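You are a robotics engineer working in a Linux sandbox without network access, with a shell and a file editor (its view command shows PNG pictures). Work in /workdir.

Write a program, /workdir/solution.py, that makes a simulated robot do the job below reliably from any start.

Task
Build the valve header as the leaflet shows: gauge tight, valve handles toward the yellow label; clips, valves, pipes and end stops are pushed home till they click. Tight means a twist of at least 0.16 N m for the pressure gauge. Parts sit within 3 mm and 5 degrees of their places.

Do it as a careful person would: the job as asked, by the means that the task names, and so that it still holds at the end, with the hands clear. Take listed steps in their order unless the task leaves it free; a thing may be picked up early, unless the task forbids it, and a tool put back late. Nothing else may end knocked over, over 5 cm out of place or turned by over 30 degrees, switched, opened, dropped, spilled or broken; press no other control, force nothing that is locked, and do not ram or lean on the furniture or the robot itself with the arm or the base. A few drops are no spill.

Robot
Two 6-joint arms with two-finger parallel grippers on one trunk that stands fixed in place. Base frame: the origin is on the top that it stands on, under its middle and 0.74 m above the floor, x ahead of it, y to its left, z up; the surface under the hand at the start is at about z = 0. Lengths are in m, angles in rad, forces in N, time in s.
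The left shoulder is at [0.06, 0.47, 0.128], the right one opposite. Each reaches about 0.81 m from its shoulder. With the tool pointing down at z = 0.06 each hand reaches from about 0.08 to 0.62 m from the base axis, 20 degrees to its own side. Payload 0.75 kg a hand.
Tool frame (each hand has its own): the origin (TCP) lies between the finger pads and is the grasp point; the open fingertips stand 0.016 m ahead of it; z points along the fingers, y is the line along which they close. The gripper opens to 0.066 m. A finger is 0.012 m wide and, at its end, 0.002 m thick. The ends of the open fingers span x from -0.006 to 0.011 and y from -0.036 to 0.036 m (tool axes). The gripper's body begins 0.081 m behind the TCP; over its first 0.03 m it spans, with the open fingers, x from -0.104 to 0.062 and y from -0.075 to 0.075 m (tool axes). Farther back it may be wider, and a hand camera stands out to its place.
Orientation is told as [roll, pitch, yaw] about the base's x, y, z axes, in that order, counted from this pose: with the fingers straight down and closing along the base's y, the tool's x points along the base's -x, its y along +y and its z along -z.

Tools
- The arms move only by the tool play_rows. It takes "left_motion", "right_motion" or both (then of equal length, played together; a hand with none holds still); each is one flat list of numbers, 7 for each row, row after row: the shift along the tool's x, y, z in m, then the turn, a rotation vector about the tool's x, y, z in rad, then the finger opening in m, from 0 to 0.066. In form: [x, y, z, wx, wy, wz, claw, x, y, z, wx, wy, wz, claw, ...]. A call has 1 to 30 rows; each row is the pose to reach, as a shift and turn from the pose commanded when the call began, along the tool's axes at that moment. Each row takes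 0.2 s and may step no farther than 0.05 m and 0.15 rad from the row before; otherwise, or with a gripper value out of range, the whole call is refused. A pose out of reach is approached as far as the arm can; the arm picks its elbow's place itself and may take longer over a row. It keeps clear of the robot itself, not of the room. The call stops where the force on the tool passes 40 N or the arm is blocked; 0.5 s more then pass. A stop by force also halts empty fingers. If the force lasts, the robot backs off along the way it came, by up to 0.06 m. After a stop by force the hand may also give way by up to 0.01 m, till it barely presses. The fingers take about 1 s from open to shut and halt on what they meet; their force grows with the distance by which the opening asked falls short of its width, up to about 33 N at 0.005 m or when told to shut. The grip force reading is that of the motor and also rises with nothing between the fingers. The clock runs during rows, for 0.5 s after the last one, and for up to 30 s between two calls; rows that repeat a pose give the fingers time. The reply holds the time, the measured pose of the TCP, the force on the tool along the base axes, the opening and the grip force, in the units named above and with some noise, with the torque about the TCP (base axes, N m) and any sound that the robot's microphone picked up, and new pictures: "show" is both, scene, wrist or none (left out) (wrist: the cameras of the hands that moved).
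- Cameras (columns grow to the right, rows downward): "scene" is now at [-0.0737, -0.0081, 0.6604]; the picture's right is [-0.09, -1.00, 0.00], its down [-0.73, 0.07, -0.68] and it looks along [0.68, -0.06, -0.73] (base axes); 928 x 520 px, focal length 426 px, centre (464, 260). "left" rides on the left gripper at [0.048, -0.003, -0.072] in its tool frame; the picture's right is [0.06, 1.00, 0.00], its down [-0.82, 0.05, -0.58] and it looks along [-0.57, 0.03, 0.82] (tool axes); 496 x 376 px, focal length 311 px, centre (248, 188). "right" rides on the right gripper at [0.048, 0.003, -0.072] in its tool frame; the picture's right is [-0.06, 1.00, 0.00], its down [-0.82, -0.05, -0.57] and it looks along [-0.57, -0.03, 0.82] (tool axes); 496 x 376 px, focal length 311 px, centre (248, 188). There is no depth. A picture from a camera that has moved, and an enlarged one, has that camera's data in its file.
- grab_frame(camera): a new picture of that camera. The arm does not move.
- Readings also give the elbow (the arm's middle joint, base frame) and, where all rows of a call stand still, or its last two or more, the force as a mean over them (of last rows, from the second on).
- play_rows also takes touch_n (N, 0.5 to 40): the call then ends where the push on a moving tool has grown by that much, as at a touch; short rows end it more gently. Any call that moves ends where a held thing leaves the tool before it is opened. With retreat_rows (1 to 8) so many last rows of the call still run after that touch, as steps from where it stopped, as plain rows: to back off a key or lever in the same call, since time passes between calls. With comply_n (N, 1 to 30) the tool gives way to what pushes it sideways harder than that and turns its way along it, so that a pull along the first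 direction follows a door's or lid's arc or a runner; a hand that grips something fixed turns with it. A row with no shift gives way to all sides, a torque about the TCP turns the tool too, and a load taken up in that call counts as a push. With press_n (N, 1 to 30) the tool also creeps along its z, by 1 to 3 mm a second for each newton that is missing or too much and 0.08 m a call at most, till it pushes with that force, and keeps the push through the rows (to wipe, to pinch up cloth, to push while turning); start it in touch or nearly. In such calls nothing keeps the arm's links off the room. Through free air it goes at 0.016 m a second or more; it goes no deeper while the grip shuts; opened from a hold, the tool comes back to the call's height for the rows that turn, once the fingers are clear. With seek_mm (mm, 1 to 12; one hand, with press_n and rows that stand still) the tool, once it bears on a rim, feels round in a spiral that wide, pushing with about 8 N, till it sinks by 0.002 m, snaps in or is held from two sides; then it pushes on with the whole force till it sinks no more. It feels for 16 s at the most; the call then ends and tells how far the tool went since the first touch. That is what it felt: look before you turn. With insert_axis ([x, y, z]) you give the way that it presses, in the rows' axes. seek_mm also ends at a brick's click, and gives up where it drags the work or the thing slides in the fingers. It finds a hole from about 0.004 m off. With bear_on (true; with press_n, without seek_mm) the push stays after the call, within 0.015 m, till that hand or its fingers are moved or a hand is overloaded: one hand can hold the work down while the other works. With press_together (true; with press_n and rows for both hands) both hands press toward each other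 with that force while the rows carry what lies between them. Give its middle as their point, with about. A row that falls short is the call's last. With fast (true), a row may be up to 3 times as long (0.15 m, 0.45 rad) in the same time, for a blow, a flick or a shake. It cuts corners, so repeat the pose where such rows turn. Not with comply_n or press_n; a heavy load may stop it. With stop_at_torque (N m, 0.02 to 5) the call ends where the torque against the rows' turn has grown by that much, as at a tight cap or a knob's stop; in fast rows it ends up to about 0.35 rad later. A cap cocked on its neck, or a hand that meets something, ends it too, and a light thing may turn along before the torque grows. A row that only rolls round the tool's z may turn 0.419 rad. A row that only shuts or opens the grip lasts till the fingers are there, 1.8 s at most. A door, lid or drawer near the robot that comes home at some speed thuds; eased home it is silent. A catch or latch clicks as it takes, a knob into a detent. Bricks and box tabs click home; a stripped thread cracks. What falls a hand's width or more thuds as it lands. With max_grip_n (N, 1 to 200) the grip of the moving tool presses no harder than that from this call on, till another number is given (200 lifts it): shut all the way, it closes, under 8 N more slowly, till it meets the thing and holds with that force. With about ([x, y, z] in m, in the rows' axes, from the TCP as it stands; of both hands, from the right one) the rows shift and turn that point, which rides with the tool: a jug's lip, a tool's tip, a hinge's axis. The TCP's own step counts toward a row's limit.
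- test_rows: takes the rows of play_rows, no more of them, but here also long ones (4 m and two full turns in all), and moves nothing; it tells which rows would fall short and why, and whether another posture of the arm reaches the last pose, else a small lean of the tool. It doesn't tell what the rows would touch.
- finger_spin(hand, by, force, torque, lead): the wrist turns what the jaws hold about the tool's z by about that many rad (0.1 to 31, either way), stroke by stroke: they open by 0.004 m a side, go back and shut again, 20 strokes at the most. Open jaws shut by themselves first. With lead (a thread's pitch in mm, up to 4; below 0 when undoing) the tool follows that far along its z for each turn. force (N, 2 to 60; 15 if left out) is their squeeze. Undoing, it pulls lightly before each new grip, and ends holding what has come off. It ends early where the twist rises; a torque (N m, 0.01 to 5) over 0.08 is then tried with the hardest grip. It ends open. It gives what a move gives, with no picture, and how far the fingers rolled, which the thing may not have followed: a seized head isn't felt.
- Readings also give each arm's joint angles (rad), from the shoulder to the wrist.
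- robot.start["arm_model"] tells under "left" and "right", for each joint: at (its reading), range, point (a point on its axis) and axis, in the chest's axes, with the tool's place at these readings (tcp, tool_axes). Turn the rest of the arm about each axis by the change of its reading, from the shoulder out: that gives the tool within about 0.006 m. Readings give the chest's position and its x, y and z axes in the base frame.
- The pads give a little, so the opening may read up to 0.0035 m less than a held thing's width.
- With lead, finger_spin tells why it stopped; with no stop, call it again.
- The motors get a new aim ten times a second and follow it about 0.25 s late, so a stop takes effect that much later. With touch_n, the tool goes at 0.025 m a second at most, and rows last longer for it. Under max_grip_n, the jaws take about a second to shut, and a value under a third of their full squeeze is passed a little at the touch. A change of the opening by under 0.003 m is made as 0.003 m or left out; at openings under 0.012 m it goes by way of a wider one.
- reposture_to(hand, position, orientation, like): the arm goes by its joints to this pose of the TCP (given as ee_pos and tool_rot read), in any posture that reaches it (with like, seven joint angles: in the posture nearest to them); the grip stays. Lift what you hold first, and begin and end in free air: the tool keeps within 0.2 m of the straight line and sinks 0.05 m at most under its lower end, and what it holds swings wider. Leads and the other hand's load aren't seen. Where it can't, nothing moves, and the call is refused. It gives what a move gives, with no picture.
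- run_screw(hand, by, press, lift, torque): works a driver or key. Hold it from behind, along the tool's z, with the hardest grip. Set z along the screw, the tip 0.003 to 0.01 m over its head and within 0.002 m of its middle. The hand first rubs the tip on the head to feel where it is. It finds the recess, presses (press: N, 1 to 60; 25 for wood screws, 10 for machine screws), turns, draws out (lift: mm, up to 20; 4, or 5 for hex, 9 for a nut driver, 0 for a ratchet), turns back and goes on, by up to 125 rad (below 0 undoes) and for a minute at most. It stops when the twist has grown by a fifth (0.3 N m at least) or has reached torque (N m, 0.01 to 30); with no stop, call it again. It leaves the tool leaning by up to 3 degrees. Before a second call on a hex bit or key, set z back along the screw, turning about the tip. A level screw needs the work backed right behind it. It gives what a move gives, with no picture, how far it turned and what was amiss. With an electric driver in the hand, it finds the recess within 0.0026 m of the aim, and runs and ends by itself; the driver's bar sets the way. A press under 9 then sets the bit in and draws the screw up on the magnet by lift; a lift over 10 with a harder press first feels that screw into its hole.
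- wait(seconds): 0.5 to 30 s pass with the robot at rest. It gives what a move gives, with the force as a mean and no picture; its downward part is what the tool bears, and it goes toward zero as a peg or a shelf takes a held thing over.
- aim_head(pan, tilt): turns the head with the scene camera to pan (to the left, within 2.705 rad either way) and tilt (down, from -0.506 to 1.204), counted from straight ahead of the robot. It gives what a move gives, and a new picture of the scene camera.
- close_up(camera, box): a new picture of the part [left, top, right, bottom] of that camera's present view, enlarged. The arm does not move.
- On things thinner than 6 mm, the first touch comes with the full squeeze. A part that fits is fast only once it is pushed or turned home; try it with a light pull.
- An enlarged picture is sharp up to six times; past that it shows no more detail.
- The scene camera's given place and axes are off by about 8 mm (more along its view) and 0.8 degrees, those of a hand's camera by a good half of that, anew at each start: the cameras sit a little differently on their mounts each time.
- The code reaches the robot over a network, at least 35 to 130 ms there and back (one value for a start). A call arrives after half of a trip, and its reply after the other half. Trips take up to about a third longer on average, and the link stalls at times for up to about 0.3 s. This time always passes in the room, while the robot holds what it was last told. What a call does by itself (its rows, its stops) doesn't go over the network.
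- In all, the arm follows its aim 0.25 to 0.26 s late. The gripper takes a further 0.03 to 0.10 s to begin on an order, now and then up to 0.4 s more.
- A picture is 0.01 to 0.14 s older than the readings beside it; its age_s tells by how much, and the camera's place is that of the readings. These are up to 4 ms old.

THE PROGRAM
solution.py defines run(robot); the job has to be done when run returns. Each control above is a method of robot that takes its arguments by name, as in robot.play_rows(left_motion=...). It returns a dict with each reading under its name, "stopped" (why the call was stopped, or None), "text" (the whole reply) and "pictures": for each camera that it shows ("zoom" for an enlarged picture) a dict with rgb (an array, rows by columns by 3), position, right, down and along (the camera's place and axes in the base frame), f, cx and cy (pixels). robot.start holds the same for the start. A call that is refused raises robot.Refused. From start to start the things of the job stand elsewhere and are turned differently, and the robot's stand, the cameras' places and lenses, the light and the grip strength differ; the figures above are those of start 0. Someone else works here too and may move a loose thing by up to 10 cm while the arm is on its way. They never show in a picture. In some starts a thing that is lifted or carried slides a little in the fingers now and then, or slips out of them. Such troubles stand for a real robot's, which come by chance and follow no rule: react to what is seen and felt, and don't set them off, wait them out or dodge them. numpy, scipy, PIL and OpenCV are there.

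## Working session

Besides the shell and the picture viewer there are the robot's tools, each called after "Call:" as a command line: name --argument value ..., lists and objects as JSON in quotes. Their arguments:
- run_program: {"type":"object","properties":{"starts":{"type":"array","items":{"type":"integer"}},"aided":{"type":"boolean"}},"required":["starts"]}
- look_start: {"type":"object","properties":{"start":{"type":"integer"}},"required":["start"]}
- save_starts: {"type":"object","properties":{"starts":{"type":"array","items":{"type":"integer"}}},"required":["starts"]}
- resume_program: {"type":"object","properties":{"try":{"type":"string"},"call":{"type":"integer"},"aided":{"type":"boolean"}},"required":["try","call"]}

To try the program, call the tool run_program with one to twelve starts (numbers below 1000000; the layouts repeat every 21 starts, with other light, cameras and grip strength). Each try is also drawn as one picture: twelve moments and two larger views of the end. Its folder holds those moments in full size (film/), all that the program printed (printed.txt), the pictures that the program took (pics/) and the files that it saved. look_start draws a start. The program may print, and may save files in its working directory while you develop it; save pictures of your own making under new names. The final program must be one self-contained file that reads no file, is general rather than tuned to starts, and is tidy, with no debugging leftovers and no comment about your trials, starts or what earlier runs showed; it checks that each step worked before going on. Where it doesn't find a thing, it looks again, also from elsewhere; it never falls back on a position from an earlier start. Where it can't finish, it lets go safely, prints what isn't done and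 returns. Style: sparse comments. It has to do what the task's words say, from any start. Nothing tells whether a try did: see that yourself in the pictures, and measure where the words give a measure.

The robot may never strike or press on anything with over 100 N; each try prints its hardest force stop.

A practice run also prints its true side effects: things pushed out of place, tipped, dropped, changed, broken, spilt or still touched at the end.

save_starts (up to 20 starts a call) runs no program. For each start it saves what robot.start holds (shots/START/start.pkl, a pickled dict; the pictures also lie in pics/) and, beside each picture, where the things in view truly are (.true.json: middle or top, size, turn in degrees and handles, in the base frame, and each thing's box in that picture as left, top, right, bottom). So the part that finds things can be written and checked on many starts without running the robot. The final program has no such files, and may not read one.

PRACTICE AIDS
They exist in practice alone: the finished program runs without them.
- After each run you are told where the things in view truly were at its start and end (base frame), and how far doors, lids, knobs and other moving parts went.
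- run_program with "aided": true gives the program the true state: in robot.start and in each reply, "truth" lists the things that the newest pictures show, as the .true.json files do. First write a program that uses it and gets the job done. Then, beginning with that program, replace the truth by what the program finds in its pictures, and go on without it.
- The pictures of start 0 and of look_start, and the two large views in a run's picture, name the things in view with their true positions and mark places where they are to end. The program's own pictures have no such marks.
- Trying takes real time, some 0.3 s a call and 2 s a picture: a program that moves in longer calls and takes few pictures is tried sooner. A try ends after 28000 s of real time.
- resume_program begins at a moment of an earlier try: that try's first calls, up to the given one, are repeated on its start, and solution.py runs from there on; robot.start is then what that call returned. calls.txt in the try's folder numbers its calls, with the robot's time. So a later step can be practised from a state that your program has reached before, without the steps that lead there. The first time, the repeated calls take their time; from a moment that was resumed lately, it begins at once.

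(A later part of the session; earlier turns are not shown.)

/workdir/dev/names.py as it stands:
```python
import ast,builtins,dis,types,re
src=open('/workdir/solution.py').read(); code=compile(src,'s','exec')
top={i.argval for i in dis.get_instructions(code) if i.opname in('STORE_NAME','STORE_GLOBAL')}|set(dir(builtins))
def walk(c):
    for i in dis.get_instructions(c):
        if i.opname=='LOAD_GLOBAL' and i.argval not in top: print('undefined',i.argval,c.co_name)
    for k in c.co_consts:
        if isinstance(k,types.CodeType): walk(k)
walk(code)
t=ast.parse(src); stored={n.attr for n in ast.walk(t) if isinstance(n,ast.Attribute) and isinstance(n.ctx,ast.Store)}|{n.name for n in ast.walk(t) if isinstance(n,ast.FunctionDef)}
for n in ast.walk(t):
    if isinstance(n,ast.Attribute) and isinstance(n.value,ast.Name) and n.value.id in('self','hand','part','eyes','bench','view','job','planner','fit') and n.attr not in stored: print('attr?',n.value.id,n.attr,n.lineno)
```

```bash
cd /workdir; for d in runs/071*; do echo "== $d"; grep -E "PRINT|DROP|inspect header.*array|plan |  ! |END|Traceback" $d/log.txt | grep -v "let go for" | sed -n '/DROP/,$p' | sed 's/array//g; s/firm //; s/header//' | cut -c1-125 | head -32; done
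```

```text
== runs/071_start314
[79] NOTE DROP at [520.6 309.9 189.3]
[80]    ! play_rows  ['heard: thud']
[81]    ! play_rows  ['heard: thud, thud']
[84]   inspect  1 None (([520.2, 299.7,  34.3]), ([-7. , -7.1, -0.2]))
[93] plan  left w 15.8 True cost 21.7 z [ 2.6  7.5 -6.1] at [520.2 299.7  34.3] False 37s
[96] PRINT : the header does not lie as thought
[106] plan  left w 15.8 True cost 17.2 z [-1.5 -7.1 -6.9] at [526.4 309.3  30.3] False 1s
[109] PRINT : the header is not to be seen
[113]   inspect  2 None (([521.2, 300. ,  33.3]), ([-7. , -7.2, -0.1]))
[120] plan  left w 15.8 True cost 24.4 z [ 2.5  7.5 -6.1] at [521.2 300.   33.3] False 38s
[123] PRINT : the header does not lie as thought
[127]   inspect  2 None (([521.2, 300. ,  33.4]), ([-7. , -7.2, -0.1]))
[134] plan  left w 15.8 True cost 27.0 z [ 2.5  7.5 -6.1] at [521.2 300.   33.4] False 33s
[137] PRINT : the header does not lie as thought
[141]   inspect  2 None (([521. , 299.9,  33.5]), ([-7. , -7.2, -0.1]))
[148] plan  left w 15.8 True cost 29.4 z [ 2.5  7.5 -6.1] at [521.  299.9  33.5] False 32s
[151] PRINT : the header does not lie as thought
[155]   inspect  2 None (([521.4, 300. ,  33.2]), ([-7. , -7.2, -0.1]))
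[162] plan white stop left w 24 True cost 0.0 z [ -0.   0. -10.] at [400.9 464.5  10.5] False 29s
[180] plan  left w 15.8 True cost 35.8 z [ 3.8  6.3 -6.8] at [521.4 300.   33.2] False 15s
[183] PRINT : the header does not lie as thought
[187]   inspect  2 None (([521.2, 300. ,  33.3]), ([-7. , -7.2, -0.1]))
[194] plan  left w 15.8 True cost 38.3 z [ 3.8  6.3 -6.8] at [521.2 300.   33.3] False 15s
[197] PRINT : the header does not lie as thought
[201]   inspect  2 None (([521.1, 300. ,  33.4]), ([-7. , -7.2, -0.1]))
[208] plan  left w 15.8 True cost 40.8 z [ 3.8  6.3 -6.8] at [521.1 300.   33.4] False 14s
[211] PRINT : the header does not lie as thought
[216]   inspect  2 None (([520.2, 299.8,  34.3]), ([-7. , -7.1, -0.2]))
[223] plan  left w 15.8 True cost 44.2 z [ 3.9  6.3 -6.7] at [520.2 299.8  34.3] False 15s
[226] PRINT : the header does not lie as thought
[230]   inspect  2 None (([521.3, 300. ,  33.4]), ([-7. , -7.2, -0.1]))
[237] plan  left w 15.8 True cost 45.7 z [ 3.8  6.3 -6.8] at [521.3 300.   33.4] False 14s
== runs/071_start315
== runs/071_start316
[90] NOTE DROP at [ 504.8 -141.2  165.6]
[100]   inspect  1 right (([ 515. , -142.8,   53.1]), ([ 0.2,  0.1, 10. ]))
[100] plan  right w 25.4 True cost 0.6 z [ 3.6  0.3 -9.3] at [ 515.  -142.8   53.1] False 4s
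[110] PRINT : the grip on the header missed
[117]   inspect  2 None (([ 512.3, -136.1,   39.7]), ([ 0.9, -0. , 10. ]))
[117] plan  right w 25.4 True cost 1.1 z [ 3.  -0.1 -9.5] at [ 512.3 -136.1   39.7] False 4s
[128] NOTE DROP at [459.3 -80.1 103.2]
[133]   inspect  2 None (([439.1, -66.6,  43.4]), ([-8.1,  5.8, -0. ]))
[133] plan  right w 15.8 True cost 19.8 z [ 3.1 -2.3 -9.2] at [439.1 -66.6  43.4] False 3s
[152] plan  right w 25.4 True cost 0.6 z [-3.7  0.9 -9.2] at [ 319.3 -440.7   14.9] False 2s
[163] NOTE DROP at [ 413.2 -304.8  165.7]
[164]    ! play_rows  ['heard: thud']
[168]   inspect  1 None (([ 423. , -293.3,   39.2]), ([-0.1,  1.3,  9.9]))
[170] plan  right w 25.4 True cost 2.6 z [-2.9  1.1 -9.5] at [ 423.  -293.3   39.2] False 2s
[181] NOTE DROP at [ 433.  -160.3  204.2]
[182]    ! play_rows  ['heard: thud']
[186]   inspect  1 None (([ 387.5, -167.3,   43.3]), ([-9.6, -2.8, -0. ]))
[186] plan blue valve right w 37.3 True cost 0.0 z [-1.5 -0.5 -9.9] at [ 314.4 -267.7   21.7] False 35s
[204] plan  right w 15.8 True cost 18.3 z [ 2.4  5.6 -7.9] at [ 387.5 -167.3   43.3] False 2s
[225] plan  right w 15.8 True cost 3.3 z [ 2.  -3.3 -9.2] at [ 541.  -459.7   15.6] False 1s
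[252] END t=526 real=883 robot=568
== runs/071_start317
[58] NOTE DROP at [471.8  76.6  96.5]
[63]   inspect  2 None (([469.8,  77.1,  46.4]), ([ 0.1, -0. , 10. ]))
[63] plan  left w 25.4 True cost 2.3 z [-0.1 -3.8 -9.2] at [469.8  77.1  46.4] False 1s
[75] NOTE DROP at [431.4  54.1 107.9]
[81]   inspect  2 None (([419.6,  54.2,  74.1]), ([-7.5, -0. ,  6.6]))
[81] plan  left w 25.4 True cost 6.8 z [ 6.9 -3.8 -6.1] at [419.6  54.2  74.1] False 0s
[92] NOTE DROP at [446.9  84.6 212.1]
[97]   inspect  2 None (([525.1, 100.2,  31.4]), ([10. , -0.2,  0. ]))
[97] plan red pipe left w 16 True cost 0.0 z [  0.  -0. -10.] at [514.1 286.1  56.5] False 31s
[115] PRINT : the header cannot be taken as it lies
[121]   inspect  3 None (([525.2, 100.2,  31.3]), ([10. , -0.2,  0. ]))
[121] PRINT : the header cannot be taken as it lies
[124]   inspect  3 None (([525.2, 100.2,  31.3]), ([10. , -0.2,  0. ]))
[124] PRINT : the header cannot be taken as it lies
[127]   inspect  3 None (([525.2, 100.2,  31.3]), ([10. , -0.2,  0. ]))
[127] PRINT : the header cannot be taken as it lies
[130]   inspect  3 None (([525.2, 100.2,  31.3]), ([10. , -0.2,  0. ]))
[130] PRINT : the header cannot be taken as it lies
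[133]   inspect  3 None (([525.2, 100.2,  31.3]), ([10. , -0.2,  0. ]))
[133] PRINT : the header cannot be taken as it lies
[136]   inspect  3 None (([525.2, 100.2,  31.3]), ([10. , -0.2,  0. ]))
[136] PRINT : the header cannot be taken as it lies
[139]   inspect  3 None (([525.3, 100.2,  31.2]), ([10. , -0.2,  0. ]))
[139] PRINT : the header cannot be taken as it lies
[139] END t=254 real=743 robot=340
== runs/071_start318
[74] NOTE DROP at [ 511.4 -153.3  162.6]
[79]   inspect  1 None (([ 542.3, -213.5,   29.2]), ([ 4. , -9.2,  0.1]))
[79] plan  right w 15.8 True cost 4.1 z [-2.3  4.9 -8.4] at [ 542.3 -213.5   29.2] False 1s
[91] NOTE DROP at [ 465.4 -111.4  164.6]
[96]   inspect  1 None (([ 520.4, -145.8,   42.7]), ([ 7.8, -6.3,  0. ]))
[96] plan  right w 15.8 True cost 24.4 z [-0.1  6.  -8. ] at [ 520.4 -145.8   42.7] False 18s
[99] PRINT : the header is not to be seen
[112]   inspect  1 right (([ 480.4, -149.9,   54.5]), ([ 0.1, -0.1, 10. ]))
[112] plan  right w 15.8 True cost 5.7 z [-2.7  6.7 -6.9] at [ 480.4 -149.9   54.5] False 0s
[121] PRINT : the fingers do not get round the header
[134]   inspect  1 right (([ 482.7, -147.9,   56.5]), ([-0.1, -0.4, 10. ]))
[134] plan  right w 15.8 True cost 8.0 z [-2.9  6.7 -6.8] at [ 482.7 -147.9   56.5] False 1s
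[143] PRINT : the fingers do not get round the header
[148] plan  right w 15.8 True cost 8.7 z [-2.4  6.9 -6.9] at [ 478.9 -146.1   56. ] False 2s
[151] PRINT : the header does not lie as thought
[188] PRINT : the header is not to be found
[193]   inspect  2 None (([ 520.3, -139.9,   42.5]), ([ 7.9, -6.2,  0. ]))
[193] plan  right w 15.8 True cost 27.8 z [-0.1  6.  -8. ] at [ 520.3 -139.9   42.5] False 21s
[196] PRINT : the header is not to be seen
[209]   inspect  1 right (([ 481.2, -148.6,   54.2]), ([ 0.1, -0. , 10. ]))
[209] plan  right w 25.4 True cost 9.5 z [ 1.4  1.2 -9.8] at [ 481.2 -148.6   54.2] False 1s
[215] PRINT : the header is not to be seen
[219]   inspect  2 None (([ 545.1, -170.6,   33.5]), ([ 8. , -6. ,  0.1]))
[220] plan  right w 15.8 True cost 16.3 z [-1.9  6.5 -7.4] at [ 545.1 -170.6   33.5] False 1s
[240] plan  right w 25.4 True cost 1.1 z [ 3.8  1.  -9.2] at [ 542.2 -459.3   15.8] False 1s
[251] NOTE DROP at [ 480.3 -111.1  105.1]
[252] END t=551 real=897 robot=546
== runs/071_start319
[74] NOTE DROP at [448.1  25.2 106.1]
[79]   inspect  2 None (([446.8,  24.1,  84.7]), ([ 0.2, -0.1, 10. ]))
[79] plan  left w 25.4 True cost 3.5 z [-0.1 -5.5 -8.4] at [446.8  24.1  84.7] False 0s
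[90] NOTE DROP at [433.6  41.6  96.6]
[95]   inspect  2 None (([428.6,  39.9,  74.8]), ([-7. , -0.2,  7.2]))
[95] plan  left w 15.8 True cost 5.5 z [ 7.2 -3.5 -6. ] at [428.6  39.9  74.8] False 0s
[108] NOTE DROP at [462.9  44.3 215.1]
[109]    ! play_rows  ['heard: thud']
[113]   inspect  2 None (([424.9,  42. ,  44.9]), ([ 0.3, -0.1, 10. ]))
[115] plan  left w 15.8 True cost 13.4 z [-5.1 -5.1 -7. ] at [424.9  42.   44.9] False 3s
[135] plan  left w 15.8 True cost 9.9 z [ 6.2 -3.5 -7. ] at [582.5  99.5  31.4] False 3s
[146] NOTE DROP at [487.4  77.5 241.8]
[147]    ! play_rows  ['heard: thud']
[151]   inspect  2 None (([521.5,  86.2,  32. ]), ([ 0. , -0.1, 10. ]))
[157] plan  left w 15.8 True cost 5.2 z [ 6.9 -1.5 -7.1] at [521.5  86.2  32. ] False 2s
[167] PRINT : the grip on the header missed
[176] plan  left w 25.4 False cost 4.1 z [ 0.2 -3.7 -9.3] at [516.8  82.8  32.6] [ 0. 24.  0.] 2s
[191]   inspect  3 None (([515.6, 102.5,  35. ]), ([-0.1, -0.3, 10. ]))
[195] plan  left w 25.4 True cost 4.3 z [ 0.3 -3.5 -9.4] at [515.6 102.5  35. ] False 3s
[227] END t=443 real=752 robot=505
== runs/071_start320
[72] NOTE DROP at [470.2  74.8 100.1]
[77]   inspect  2 None (([470.9,  75.1,  46.4]), ([-0., -0., 10.]))
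[84] plan  left w 25.4 True cost 1.6 z [ 0.  -3.8 -9.2] at [470.9  75.1  46.4] False 1s
[96] NOTE DROP at [423.7  49.  101.3]
[102]   inspect  2 None (([432.7,  51.3,  62.8]), ([7.2, 0. , 7. ]))
[108] plan  left w 15.8 True cost 14.6 z [-2.2 -8.  -5.6] at [432.7  51.3  62.8] False 1s
[111] PRINT : the header is not to be seen
[116]   inspect  3 None (([423.7,  50.6,  72.8]), ([7.2, 0.1, 6.9]))
[122] plan  left w 15.8 True cost 15.5 z [-2.5 -8.1 -5.4] at [423.7  50.6  72.8] False 1s
[133] NOTE DROP at [426.1  52.   93.8]
[175] PRINT : the header is not to be found
[180]   inspect  2 None (([424.8,  50.3,  71.3]), ([-6.9, -0.1,  7.3]))
[186] plan  left w 25.4 True cost 6.9 z [ 6.4 -3.7 -6.7] at [424.8  50.3  71.3] False 0s
[197] NOTE DROP at [448.9  73.9 106.8]
[203]   inspect  2 None (([507.8,  85.4,  34.6]), ([ 9.7, -0.7, -2.4]))
[210] plan red valve right w 24.0 True cost 4.5 z [ 1.   2.5 -9.6] at [532.5 -88.5  26.4] False 14s
[229] plan red pipe left w 16 True cost 0.0 z [  0.  -0. -10.] at [517.4 289.9  56.5] False 13s
[248] plan first clip right w 45.0 True cost 0.0 z [ -0.1   0.  -10. ] at [ 501.2 -147.9   26.3] False 11s
[268] plan gauge left w 50.0 True cost 3.7 z [ 2.3 -3.  -9.2] at [620.4 171.2  26.4] False 11s
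[288] plan white pipe left w 16 True cost 0.0 z [ -1.  -0. -10.] at [442.4 289.3  56.5] False 10s
[307] PRINT : the header cannot be taken as it lies
[311]   inspect  3 None (([503.7,  85.1,  39.1]), ([ 9.7, -0.9, -2.4]))
[318] PRINT : the header cannot be taken as it lies
[321]   inspect  3 None (([501.9,  85.6,  41. ]), ([ 9.6, -1.2, -2.4]))
[328] PRINT : the header cannot be taken as it lies
[331]   inspect  3 None (([500. ,  85.8,  43.1]), ([ 9.6, -1.3, -2.4]))
[338] PRINT : the header cannot be taken as it lies
[341]   inspect  3 None (([498.2,  86.1,  45. ]), ([ 9.6, -1.5, -2.5]))
[347] PRINT : the header cannot be taken as it lies
[347] END t=617 real=1120 robot=672
== runs/071_start321
[78] NOTE DROP at [ 512.2 -220.4   98.6]
[83]   inspect  1 None (([ 518.7, -222.8,   35.9]), ([ 0.2,  0.3, 10. ]))
[92] plan  right w 25.4 True cost 1.6 z [ 1.8  3.  -9.4] at [ 518.7 -222.8   35.9] False 3s
[103] NOTE DROP at [ 481.1 -142.9  106.3]
[108]   inspect  1 None (([ 515.4, -154.3,   30.4]), ([ 0.1, -0. , 10. ]))
[111] plan  right w 25.4 True cost 2.8 z [ 0.6  3.8 -9.2] at [ 515.4 -154.3   30.4] False 3s
[122] NOTE DROP at [422.2 -56.5 108. ]
[127]   inspect  2 None (([417.7, -57. ,  72.5]), ([-6.9, -0.1,  7.2]))
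[127] plan  right w 15.8 True cost 5.0 z [ 7.1  3.8 -5.9] at [417.7 -57.   72.5] False 0s
[131] PRINT : the header does not lie as thought
[137]   inspect  3 None (([417.8, -57. ,  72.3]), ([-6.9, -0.1,  7.2]))
[137] plan  right w 15.8 True cost 6.0 z [ 2.3  6.2 -7.5] at [417.8 -57.   72.3] False 0s
[148] NOTE DROP at [418.9 -50.8  99.1]
[154]   inspect  2 None (([414.3, -50.1,  71.9]), ([-6.5, -0.2,  7.6]))
[154] plan  right w 15.8 True cost 5.2 z [ 6.7  3.9 -6.3] at [414.3 -50.1  71.9] False 0s
[184] END t=374 real=634 robot=414
```

```bash
cd /workdir && grep -E "PRINT|DROP|inspect header.*array|plan |put |grip|  ! |END|Traceback" runs/071_start315/log.txt | sed 's/array//g; s/firm //' | cut -c1-165 | head -42; echo; grep -h -B3 -A12 "PRINT header: \(stopped.*held\|it slipped\)" runs/0[3-6]*/log.txt | grep -E "inspect header|put " | cut -c1-120 | head -40; ls runs/0[3-6]*/log.txt | wc -l; grep -l "PRINT header: \(stopped.*held\|it slipped\)" runs/0[3-6]*/log.txt | wc -l
```

```text
[7]   inspect header 2 None (([570.5,  38.5,  30.5]), ([ 0.1,  0. , 10. ]))
[31] plan header left w 15.8 False cost 10.0 z [ 6.8 -1.8 -7.1] at [570.5  38.5  30.5] [ -8. 144.   0.] 3s
[46]   inspect header 2 None (([553.5, 172.1,  31.5]), ([ 0.1,  0.1, 10. ]))
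[48] plan header left w 25.4 True cost 4.3 z [-0.3 -5.6 -8.3] at [553.5 172.1  31.5] False 1s
[58]   grip 0.34 w25.7 [ 0.6  0.2 -0.4][-0.6 -0.   0.1] true[559. 176.  75.] 88.0 0
[58]  put True [422.7  41.5  57.5] z [-0.1 -5.5 -8.3] 0s
[59]    ! play_rows stopped in row 13 (left hand): the held thing left the tool; the commanded pose is now the measured one []
[59] PRINT header: stopped in row 13 (left hand): the held thing left the tool; the commanded pose is now the measured one
[66]   inspect header 1 None (([559.5, 154.1,  31.4]), ([10. ,  0.2,  0. ]))
[68] plan second clip left w 45.0 True cost 1.4 z [ 1.9 -0.7 -9.8] at [606.8 249.4  26.1] False 14s
[78]   grip 0.44 w44.7 [ 0.1  0.  -0. ][-0.2 -0.  -0.1] true[610. 259.  45.] -19.0 0
[78]  put True [539.7 460.1   0.3] z [ 1.6 -0.6 -9.9] 0s
[80]   grip 0.46 w44.7 [ 0.1  0.  -0. ][-0.3 -0.  -0.1] true[544. 469.  32.] -20.0 0
[86] plan red pipe left w 16 True cost 0.0 z [  0.  -0. -10.] at [517.4 276.6  56.5] False 13s
[96]   grip 0.33 w14.5 [ 0.4 -0.  -0.2][-0.1 -0.   0. ] true[520. 285.  86.] 85.0 0
[96]  put True [439.9 460.1   0. ] z [  0.   0. -10.] 0s
[98]   grip 0.45 w14.5 [-0.2  0.1  0.1][ 0. -0.  0.] true[444. 468.  74.] 84.0 0
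[104] plan gauge left w 50.0 True cost 15.1 z [ 3.7 -7.3 -5.8] at [594.7 351.2  52.2] False 23s
[114]   grip 0.43 w48.5 [-0.4  1.  -0.2][-1.9 -0.   0.8] true[601. 360.  71.] 90.0 2
[114]  put True [ 540.2 -120.7   14.2] z [ 3.8 -7.4 -5.6] 0s
[116]   grip 0.40 w48.1 [ 0.1 -0.2  1.4][0.7 0.9 0. ] true[ 546. -114.   73.] 90.0 3
[122] plan white stop left w 24 True cost 0.0 z [  0.   0. -10.] at [519.  360.8  24.5] False 14s
[132]   grip 0.39 w22.3 [ 0.  -0.   0.3][-0.1  0.  -0. ] true[523. 369.  52.] 15.0 0
[132]  put True [400.1 319.9  13.7] z [  0.2  -0.1 -10. ] 0s
[134]   grip 0.36 w22.3 [-0.1  0.   0.1][ 0.  0. -0.] true[402. 330.  53.] 106.0 1
[140] PRINT header: the header cannot be taken as it lies
[144]   inspect header 2 None (([557.9, 154. ,  32.8]), ([10. ,  0.1,  0. ]))
[146] PRINT header: the header cannot be taken as it lies
[149]   inspect header 2 None (([559.6, 154.1,  31.4]), ([10. ,  0.2,  0. ]))
[151] PRINT header: the header cannot be taken as it lies
[154]   inspect header 2 None (([558.1, 154. ,  32.7]), ([10. ,  0.1, -0. ]))
[156] PRINT header: the header cannot be taken as it lies
[159]   inspect header 2 None (([559.6, 154.1,  31.4]), ([10. ,  0.2,  0. ]))
[161] PRINT header: the header cannot be taken as it lies
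[164]   inspect header 2 None (([558.1, 154. ,  32.6]), ([10. ,  0.1,  0. ]))
[166] PRINT header: the header cannot be taken as it lies
[169]   inspect header 2 None (([559.5, 154.1,  31.4]), ([10. ,  0.2,  0. ]))
[171] PRINT header: the header cannot be taken as it lies
[174]   inspect header 2 None (([559.5, 154.1,  31.4]), ([10. ,  0.2,  0. ]))
[176] PRINT header: the header cannot be taken as it lies
[179]   inspect header 2 None (([558. , 154. ,  32.7]), ([10. ,  0.1,  0. ]))
[181] PRINT header: the header cannot be taken as it lies

[53]  put False [537.1 460.8  16. ] z [ 5.9  2.9 -7.6] 1s
[60]  put True [425.   37.5  57.5] z [-0.  -5.5 -8.3] 0s
[69]   inspect header 2 None (array([472.9,  71.7,  45.6]), array([10., -0.,  0.]))
[65]   inspect header 1 None (array([ 583.5, -153.8,   30.6]), array([-0., -0., 10.]))
134
3
```

```bash
cd /workdir && cat src/f_hand.py | sed -n 1,200p; cat src/d_arm.py | sed -n 1,116p
```

```text
# ---------------------------------------------------------------- one arm

SAG = np.array([0, 45, 23, 90, 60, 0]) * 1e-3
PLAY = np.array([5, 7, 7, 2.5, 2.6, 8]) * 1e-3
RUB = np.array([0, .26, .25, 0, 0, 0])
STIFFNESS = np.array([150, 195, 215, 50, 70, 15]) * 1e3
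HEAVY = 3.
WRIST_DRAG, WRIST_LAG, TIGHT, LEAD_IN = .16, .04, .42, .245
MIDDLE = np.array([425., 0, 14])


class Trouble(Exception):
    """A step went wrong and has to be looked at anew."""


def park_pose(side):
    return pose([350, -540 * side, 270], DOWN)


class Hand:
    """One arm. Joint angles are as read, poses are true ones, by what the hand camera has shown."""

    def __init__(self, robot, side):
        self.robot, self.side = robot, side
        self.name = 'left' if side == LEFT else 'right'
        self.take(robot.start)
        self.aim, self.opening = self.read, OPEN
        self.lens = self.told_lens = inv(self.read) @ camera_pose(robot.start['pictures'][self.name])
        self.gain = 1.
        self.trim = np.zeros((2, 6))
        self.held, self.grip, self.span, self.firm, self.load = None, None, 0., False, 0.
        self.heard, self.astray, self.strength = '', False, 558.
        # joint offsets, the bench's shift and turn, and what is left at the tool
        self.error = np.zeros(16)
        self.doubt = np.diag(np.r_[[2 * DEG] * 6, 8, 8, 5, .5 * DEG, [1] * 3, [.35 * DEG] * 3] ** 2)
        self.seen_at = self.q

    def take(self, reply):
        get = lambda key: np.array(reply[f'{self.name}_{key}'], float)
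        self.read = pose(get('ee_pos') * 1e3, Rotation.from_euler('xyz', get('tool_rot')).as_matrix() @ DOWN)
        self.q = inverse(self.side, self.read)[0]
        self.width, self.force, self.torque = float(get('width')) * 1e3, get('force'), get('torque')
        self.reply = reply

    def frames(self, error):
        return shifted(turn(error[9] * Z, MIDDLE), error[6:9]), pose(error[10:13], rot(error[13:]))

    def pose(self, q=None, error=None):
        error = self.error if error is None else error
        world, tool = self.frames(error)
        return world @ forward(self.side, (self.q if q is None else q) + error[:6]) @ tool

    def solve(self, T):
        """Joint angles for tool poses, and the room that is left to the limits (below 0 is out of reach)."""
        world, tool = self.frames(self.error)
        q, short = inverse(self.side, inv(world) @ T @ inv(tool))
        q = q - self.error[:6]
        q[..., 3::2] = (q[..., 3::2] + PI) % (2 * PI) - PI
        return q, np.minimum(q - LOW, HIGH - q).min(-1) - short / 100

    def points(self, q, opening):
        return apply(self.frames(self.error)[0], arm_points(self.side, q + self.error[:6], opening))

    def shape(self, T=None):
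        T = self.pose() if T is None else T
        _, wrist, elbow = links(self.side, self.q + self.error[:6])
        arm = [rod(32, -20, norm(b - a), BLACK, a, unit(b - a)) for a, b in ((wrist, elbow), (elbow, shoulder(self.side)))]
        return (finger_shape(self.width) + GRIPPER).at(T) + Shape(arm)

    def strain(self, q):
        """The mean lever with which the arm and a heavy load weigh on the shoulder."""
        T, wrist, _ = links(self.side, q + self.error[:6])
        return (stretch(self.side, T[..., :3, 3]) + 2 * stretch(self.side, wrist)) / 3

    def slope(self, q):
        T = self.pose(q)
        return np.array([np.r_[gap(T, self.pose(q, self.error + e))] for e in 1e-5 * np.eye(16)]).T * 1e5

    def leeway(self):
        """How far the tool may be from where it is thought to be, after the way since the last look."""
        fade = np.exp(-norm(self.q - self.seen_at) / 1.5)
        self.seen_at = self.q
        self.error[10:] *= fade
        keep = np.r_[np.ones(10), np.full(6, fade)]
        self.doubt = self.doubt * np.outer(keep, keep) + np.diag((1 - keep ** 2) * np.r_[np.zeros(10), [1] * 3, [.35 * DEG] * 3] ** 2)
        H = self.slope(self.q)
        return np.linalg.cholesky(H @ self.doubt @ H.T + np.diag([.5] * 3 + [.2 * DEG] * 3) ** 2)

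    def correct(self, T, cov):
        before = self.error
        for _ in range(2):
            H = self.slope(self.q)
            K = self.doubt @ H.T @ np.linalg.inv(H @ self.doubt @ H.T + cov)
            self.error = before + K @ (np.r_[gap(self.pose(), T)] + H @ (self.error - before))
        self.doubt = self.doubt - K @ H @ self.doubt

    def command(self, q, way, force):
        """What to ask of the soft joints so that they come to q, going this way and exerting this force."""
        T = forward(self.side, q[:, None] + 1e-4 * np.eye(7, 6, -1))
        tip, body = T[..., :3, 3], T[..., 2, 3] - 100 * T[..., 2, 2]
        lever = (body[:, :1] - body[:, 1:]) * 10
        torque = np.einsum('nji,ni->nj', (tip[:, 1:] - tip[:, :1]) * 1e4, np.broadcast_to(force + self.load * Z, (len(q), 3)))
        trim = self.trim.mean(0) + way * (self.trim[1] - self.trim[0]) / 2
        twist = torque / STIFFNESS - SAG * lever
        return q + twist + way * (PLAY + RUB * np.abs(twist)) + trim

    def send(self, aims, opening=None, **options):
        """Plays commanded poses; tells why the robot stopped, if it did."""
        self.opening = self.opening if opening is None else float(np.clip(opening, 0, OPEN))
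        rows, last = [], self.aim
        for T in aims:
            v, w = gap(last, T)
            n = int(max(norm(v) / 48, norm(w) / .145)) + 1
            rows += [blend(last, T, i / n) for i in range(1, n)] + [T]
            last = T
        for i in range(0, len(rows), 30):
            steps = [inv(self.aim) @ T for T in rows[i:i + 30]]
            motion = [float(v) for D in steps for v in (*D[:3, 3] / 1e3, *rotvec(D), self.opening / 1e3)]
            reply = self.robot.play_rows(**{self.name + '_motion': motion}, **options)
            self.take(reply)
            self.heard += str(reply.get('heard', ''))
            self.aim = rows[i:i + 30][-1]
            why = reply['stopped'] or next((key for key in reply if 'out of reach' in key), None)
            if why:
                if 'left the tool' in why:
                    self.lose()
                self.aim, self.astray = self.pushing(0), True
                return why

    def follow(self, path, opening=None, learn=True, **options):
        """Goes along joint angles and leaves the joints at rest in the middle of their friction."""
        path = np.array(path)
        steps = np.diff(np.vstack([self.q, path]), axis=0)
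        way = np.zeros_like(steps)
        for i, step in enumerate(steps):
            way[i] = np.where(np.abs(step) > 2e-4, np.sign(step), way[i - 1])
        moved = np.abs(path - self.q).max(0) > 4e-4
        way *= moved
        self.trim *= np.exp(-np.abs(steps).sum(0).max() / 2)
        rows = np.vstack([path, path[-1], path[-1]]), np.vstack([way, way[-1], 0 * way[-1]])
        why = self.send(forward(self.side, self.command(*rows, np.zeros(3))), opening, **options)
        if why:
            raise Trouble(why)
        if learn:
            miss = np.clip(path[-1] - self.q, -.012, .012) * moved
            self.trim += miss * np.where(way[-1] == np.array([[-1], [1]]), .6, .3)

    def straight(self, T, step):
        """Joint angles along the straight line to a pose, or None."""
        start = self.pose()
        v, w = gap(start, T)
        n = int(max(norm(v) / step, norm(w) * 250 / step)) + 1
        q, room = self.solve(np.array([blend(start, T, i / n) for i in range(n + 1)]))
        if room.min() > min(room[0], 0) - .05 and np.abs(np.diff(q, axis=0)).max() < 1:
            return q[1:]

    def can_slide(self, T):
        return self.straight(T, 10) is not None

    def slide(self, T, step, **options):
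        path = self.straight(T, step)
        if path is None:
            raise Trouble('out of reach')
        self.follow(path, **options)

    def reach(self, T, step, within=1.5):
        """Slides to a pose, and once more if the joints came to rest beside it; tells how far off they are."""
        for _ in range(2):
            self.slide(T, step)
            off = norm((T - self.pose())[:3, 3])
            if off < within:
                break
        return off

    def pushing(self, force):
        """The command with which the arm, where it stands, pushes straight down with a force."""
        lever = jacobian(self.side, self.q)[2]
        way = -np.sign(lever * force) * (np.abs(lever) > 30)
        return forward(self.side, self.command(self.q[None], way, -force * Z)[0])

    def bear(self, force):
        return self.send([self.pushing(force)] * 2)

    def tap(self, T, top, soft):
        """Goes up to a height, over a pose and slowly down; the last soft mm so as to push nothing aside."""
        here = self.pose()
        up = [shifted(here, (top - here[2, 3]) * s * Z) for s in (.5, 1)]
        down = [shifted(T, z * Z) for z in np.linspace(top - T[2, 3], soft, int((top - T[2, 3] - soft) / 1.5) + 2)]
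        path = self.solve(np.array(up + down[:1] + down))[0]
        lever = jacobian(self.side, path[-1])[2]
        give = lever / STIFFNESS / (lever @ (lever / STIFFNESS))
        self.follow(np.vstack([path, path[-1] - np.outer(np.arange(1.5, soft + 1, 1.5), give)]), learn=False)

    def wriggle(self, T, about):
        """Turns the tool to and fro about an upright line while it sways a little along y."""
        poses = [turn(3 * DEG * np.sin(3 * a) * Z, about) @ shifted(T, np.sin(a) * Y) for a in np.linspace(0, 2 * PI, 13)[1:]]
        self.follow(self.solve(np.array(poses))[0], learn=False)



# ---------------------------------------------------------------- arm model

LEFT, RIGHT = -1, 1
BENT = 1.02
LOW = np.array([-3., -1.78, .26, -3., .22, -3.])
HIGH = np.array([3., 1.19, 3.1, 3., 2.1, 3.])
FLANGE = np.array([[0, 0, 1.], [0, 1, 0], [-1, 0, 0]])
DOWN = np.diag([-1., 1, -1])
UPPER, FORE, TOOL = np.array([60., 0, 300]), 300., 199.7
OPEN = 66.


def shoulder(side):
    return np.array([60., -470 * side, 128])


def stretch(side, p):
    return np.linalg.norm((p - shoulder(side))[..., :2], axis=-1)


def spin(axis, a):
    R = np.zeros(np.shape(a) + (3, 3))
    i, j = (axis + 1) % 3, (axis + 2) % 3
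    R[..., axis, axis] = 1
    R[..., i, i] = R[..., j, j] = np.cos(a)
    R[..., j, i], R[..., i, j] = np.sin(a), -np.sin(a)
    return R


def links(side, q):
    """Tool pose, wrist and elbow for joint angles (one set or many)."""
    q = np.moveaxis(q, -1, 0)
    A = spin(2, side * q[0]) @ spin(1, q[1])
    B = A @ spin(1, q[2] - PI / 2)
    C = B @ spin(0, side * q[3]) @ spin(1, q[4]) @ spin(0, side * q[5])
    elbow = shoulder(side) + A @ UPPER
    wrist = elbow + B[..., 0] * FORE
    T = np.zeros(C.shape[:-2] + (4, 4))
    T[..., :3, :3], T[..., :3, 3], T[..., 3, 3] = C @ FLANGE, wrist + C[..., 0] * TOOL, 1
    return T, wrist, elbow


def forward(side, q):
    return links(side, q)[0]


def inverse(side, T):
    """Joint angles for tool poses, and by how much the stretched arm falls short."""
    C = T[..., :3, :3] @ FLANGE.T
    w = T[..., :3, 3] - C[..., 0] * TOOL - shoulder(side)
    a, r = np.arctan2(w[..., 1], w[..., 0]), np.hypot(w[..., 0], w[..., 1])
    d, upper = np.hypot(r, w[..., 2]), norm(UPPER)
    up = np.arctan2(w[..., 2], r) + np.arccos(np.clip((upper ** 2 + d ** 2 - FORE ** 2) / (2 * upper * d), -1, 1))
    rise = np.arctan2(w[..., 2] - upper * np.sin(up), r - upper * np.cos(up))
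    q1 = PI / 2 - up - np.arctan2(UPPER[0], UPPER[2])
    M = np.swapaxes(spin(2, a) @ spin(1, -rise), -1, -2) @ C
    q = np.stack([side * a, q1, PI / 2 - q1 - rise, side * np.arctan2(M[..., 1, 0], -M[..., 2, 0]),
                  np.arccos(np.clip(M[..., 0, 0], -1, 1)), side * np.arctan2(M[..., 0, 1], M[..., 0, 2])], -1)
    return q, np.maximum(d - upper - FORE, 0)


def jacobian(side, q):
    T = forward(side, q + 1e-5 * np.eye(7, 6, -1))
    return np.array([np.r_[gap(T[0], t)] for t in T[1:]]).T * 1e5


def finger_shape(opening, filled=True):
    s = []
    for a in (-1, 1):
        y = a * opening / 2
        s += [box((-1.9, 7.8), (y, y + 1.37 * a), (12, 15), BLACK),
              slab([-1.9, y, 15], [-21.2, y + 5.4 * a, -38.5], X, 6, (0, -1.2 * a), BLACK),
              slab([7.8, y + 1.37 * a, 15], [16.4, y + 21.2 * a, -28.5], -X, 6, (0, -1.2 * a), BLACK)]
        if filled:
            for b in (6, 14, 24, 36, 50, 66):
                span = (y + a * (.1 * b + 1), y + a * min(1 + .45 * b, 25))
                s.append(box((max(-1 - .36 * b, -25), 7 + .25 * b), span, (15 - b, 7 - 1.15 * b), BLACK))
    return Shape(s)


GRIPPER = Shape([box(20, 75, (-101, -81), BLACK), box((-40, 25), 22, (-135, -101), BLACK), box((44, 60), 8, (-88, -73), BLACK),
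                 box((-115, -40), 21, (-130, -90), BLACK), box(25, 30, (-210, -135), BLACK)])


def hand_balls():
    """Balls that fill the hand: place in the tool's axes, share of the opening along y, radius."""
    out = []
    for s, b in itertools.product((-1, 1), (1, 5, 10, 16, 23, 31, 41, 53, 67, 82)):
        inner, outer = .08 * b, min(1.6 + .45 * b, 26)
        r = (outer - inner) / 2
        for x in np.linspace(max(-2 - .36 * b, -27) + .8 * r, min(8 + .25 * b, 27) - .8 * r, 3):
            out.append((x, s * (inner + r), 15.5 - b, s / 2, r))
    out += [(x, y, -91, 0, 15) for x in (-11, 11) for y in np.linspace(-66, 66, 7)]
    out += [(x, 0, z, 0, r) for x, z, r in ((52, -79, 13), (36, -88, 11), (5, -116, 28), (-25, -116, 28), (-60, -112, 24),
                                            (-93, -108, 30), (0, -148, 34), (0, -175, 36), (0, -200, 44))]
    return np.array(out)


HAND = hand_balls()
RADII = np.r_[HAND[:, 4], [46, 40, 36, 36, 36, 40, 52], [34, 25, 25, 25, 40]]
WARY = np.r_[np.clip((15 - HAND[:, 2]) / 16, 0, 8), [10] * 12]


def hand_points(T, opening):
    P = HAND[:, :3] + np.multiply.outer(opening, np.outer(HAND[:, 3], Y))
    return P @ np.swapaxes(T[..., :3, :3], -1, -2) + T[..., None, :3, 3]


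def arm_points(side, q, opening):
    T, wrist, elbow = links(side, q)
    fore = [wrist + (elbow - wrist) * s for s in np.linspace(1 / 7, 1, 7)]
    along = (spin(2, side * q[..., 0]) @ spin(1, q[..., 1]))[..., 2]
    upper = [shoulder(side) + along * s for s in (90, 135, 180, 225, 280)]
    return np.concatenate([hand_points(T, opening), np.stack(fore + upper, -2)], -2)
```

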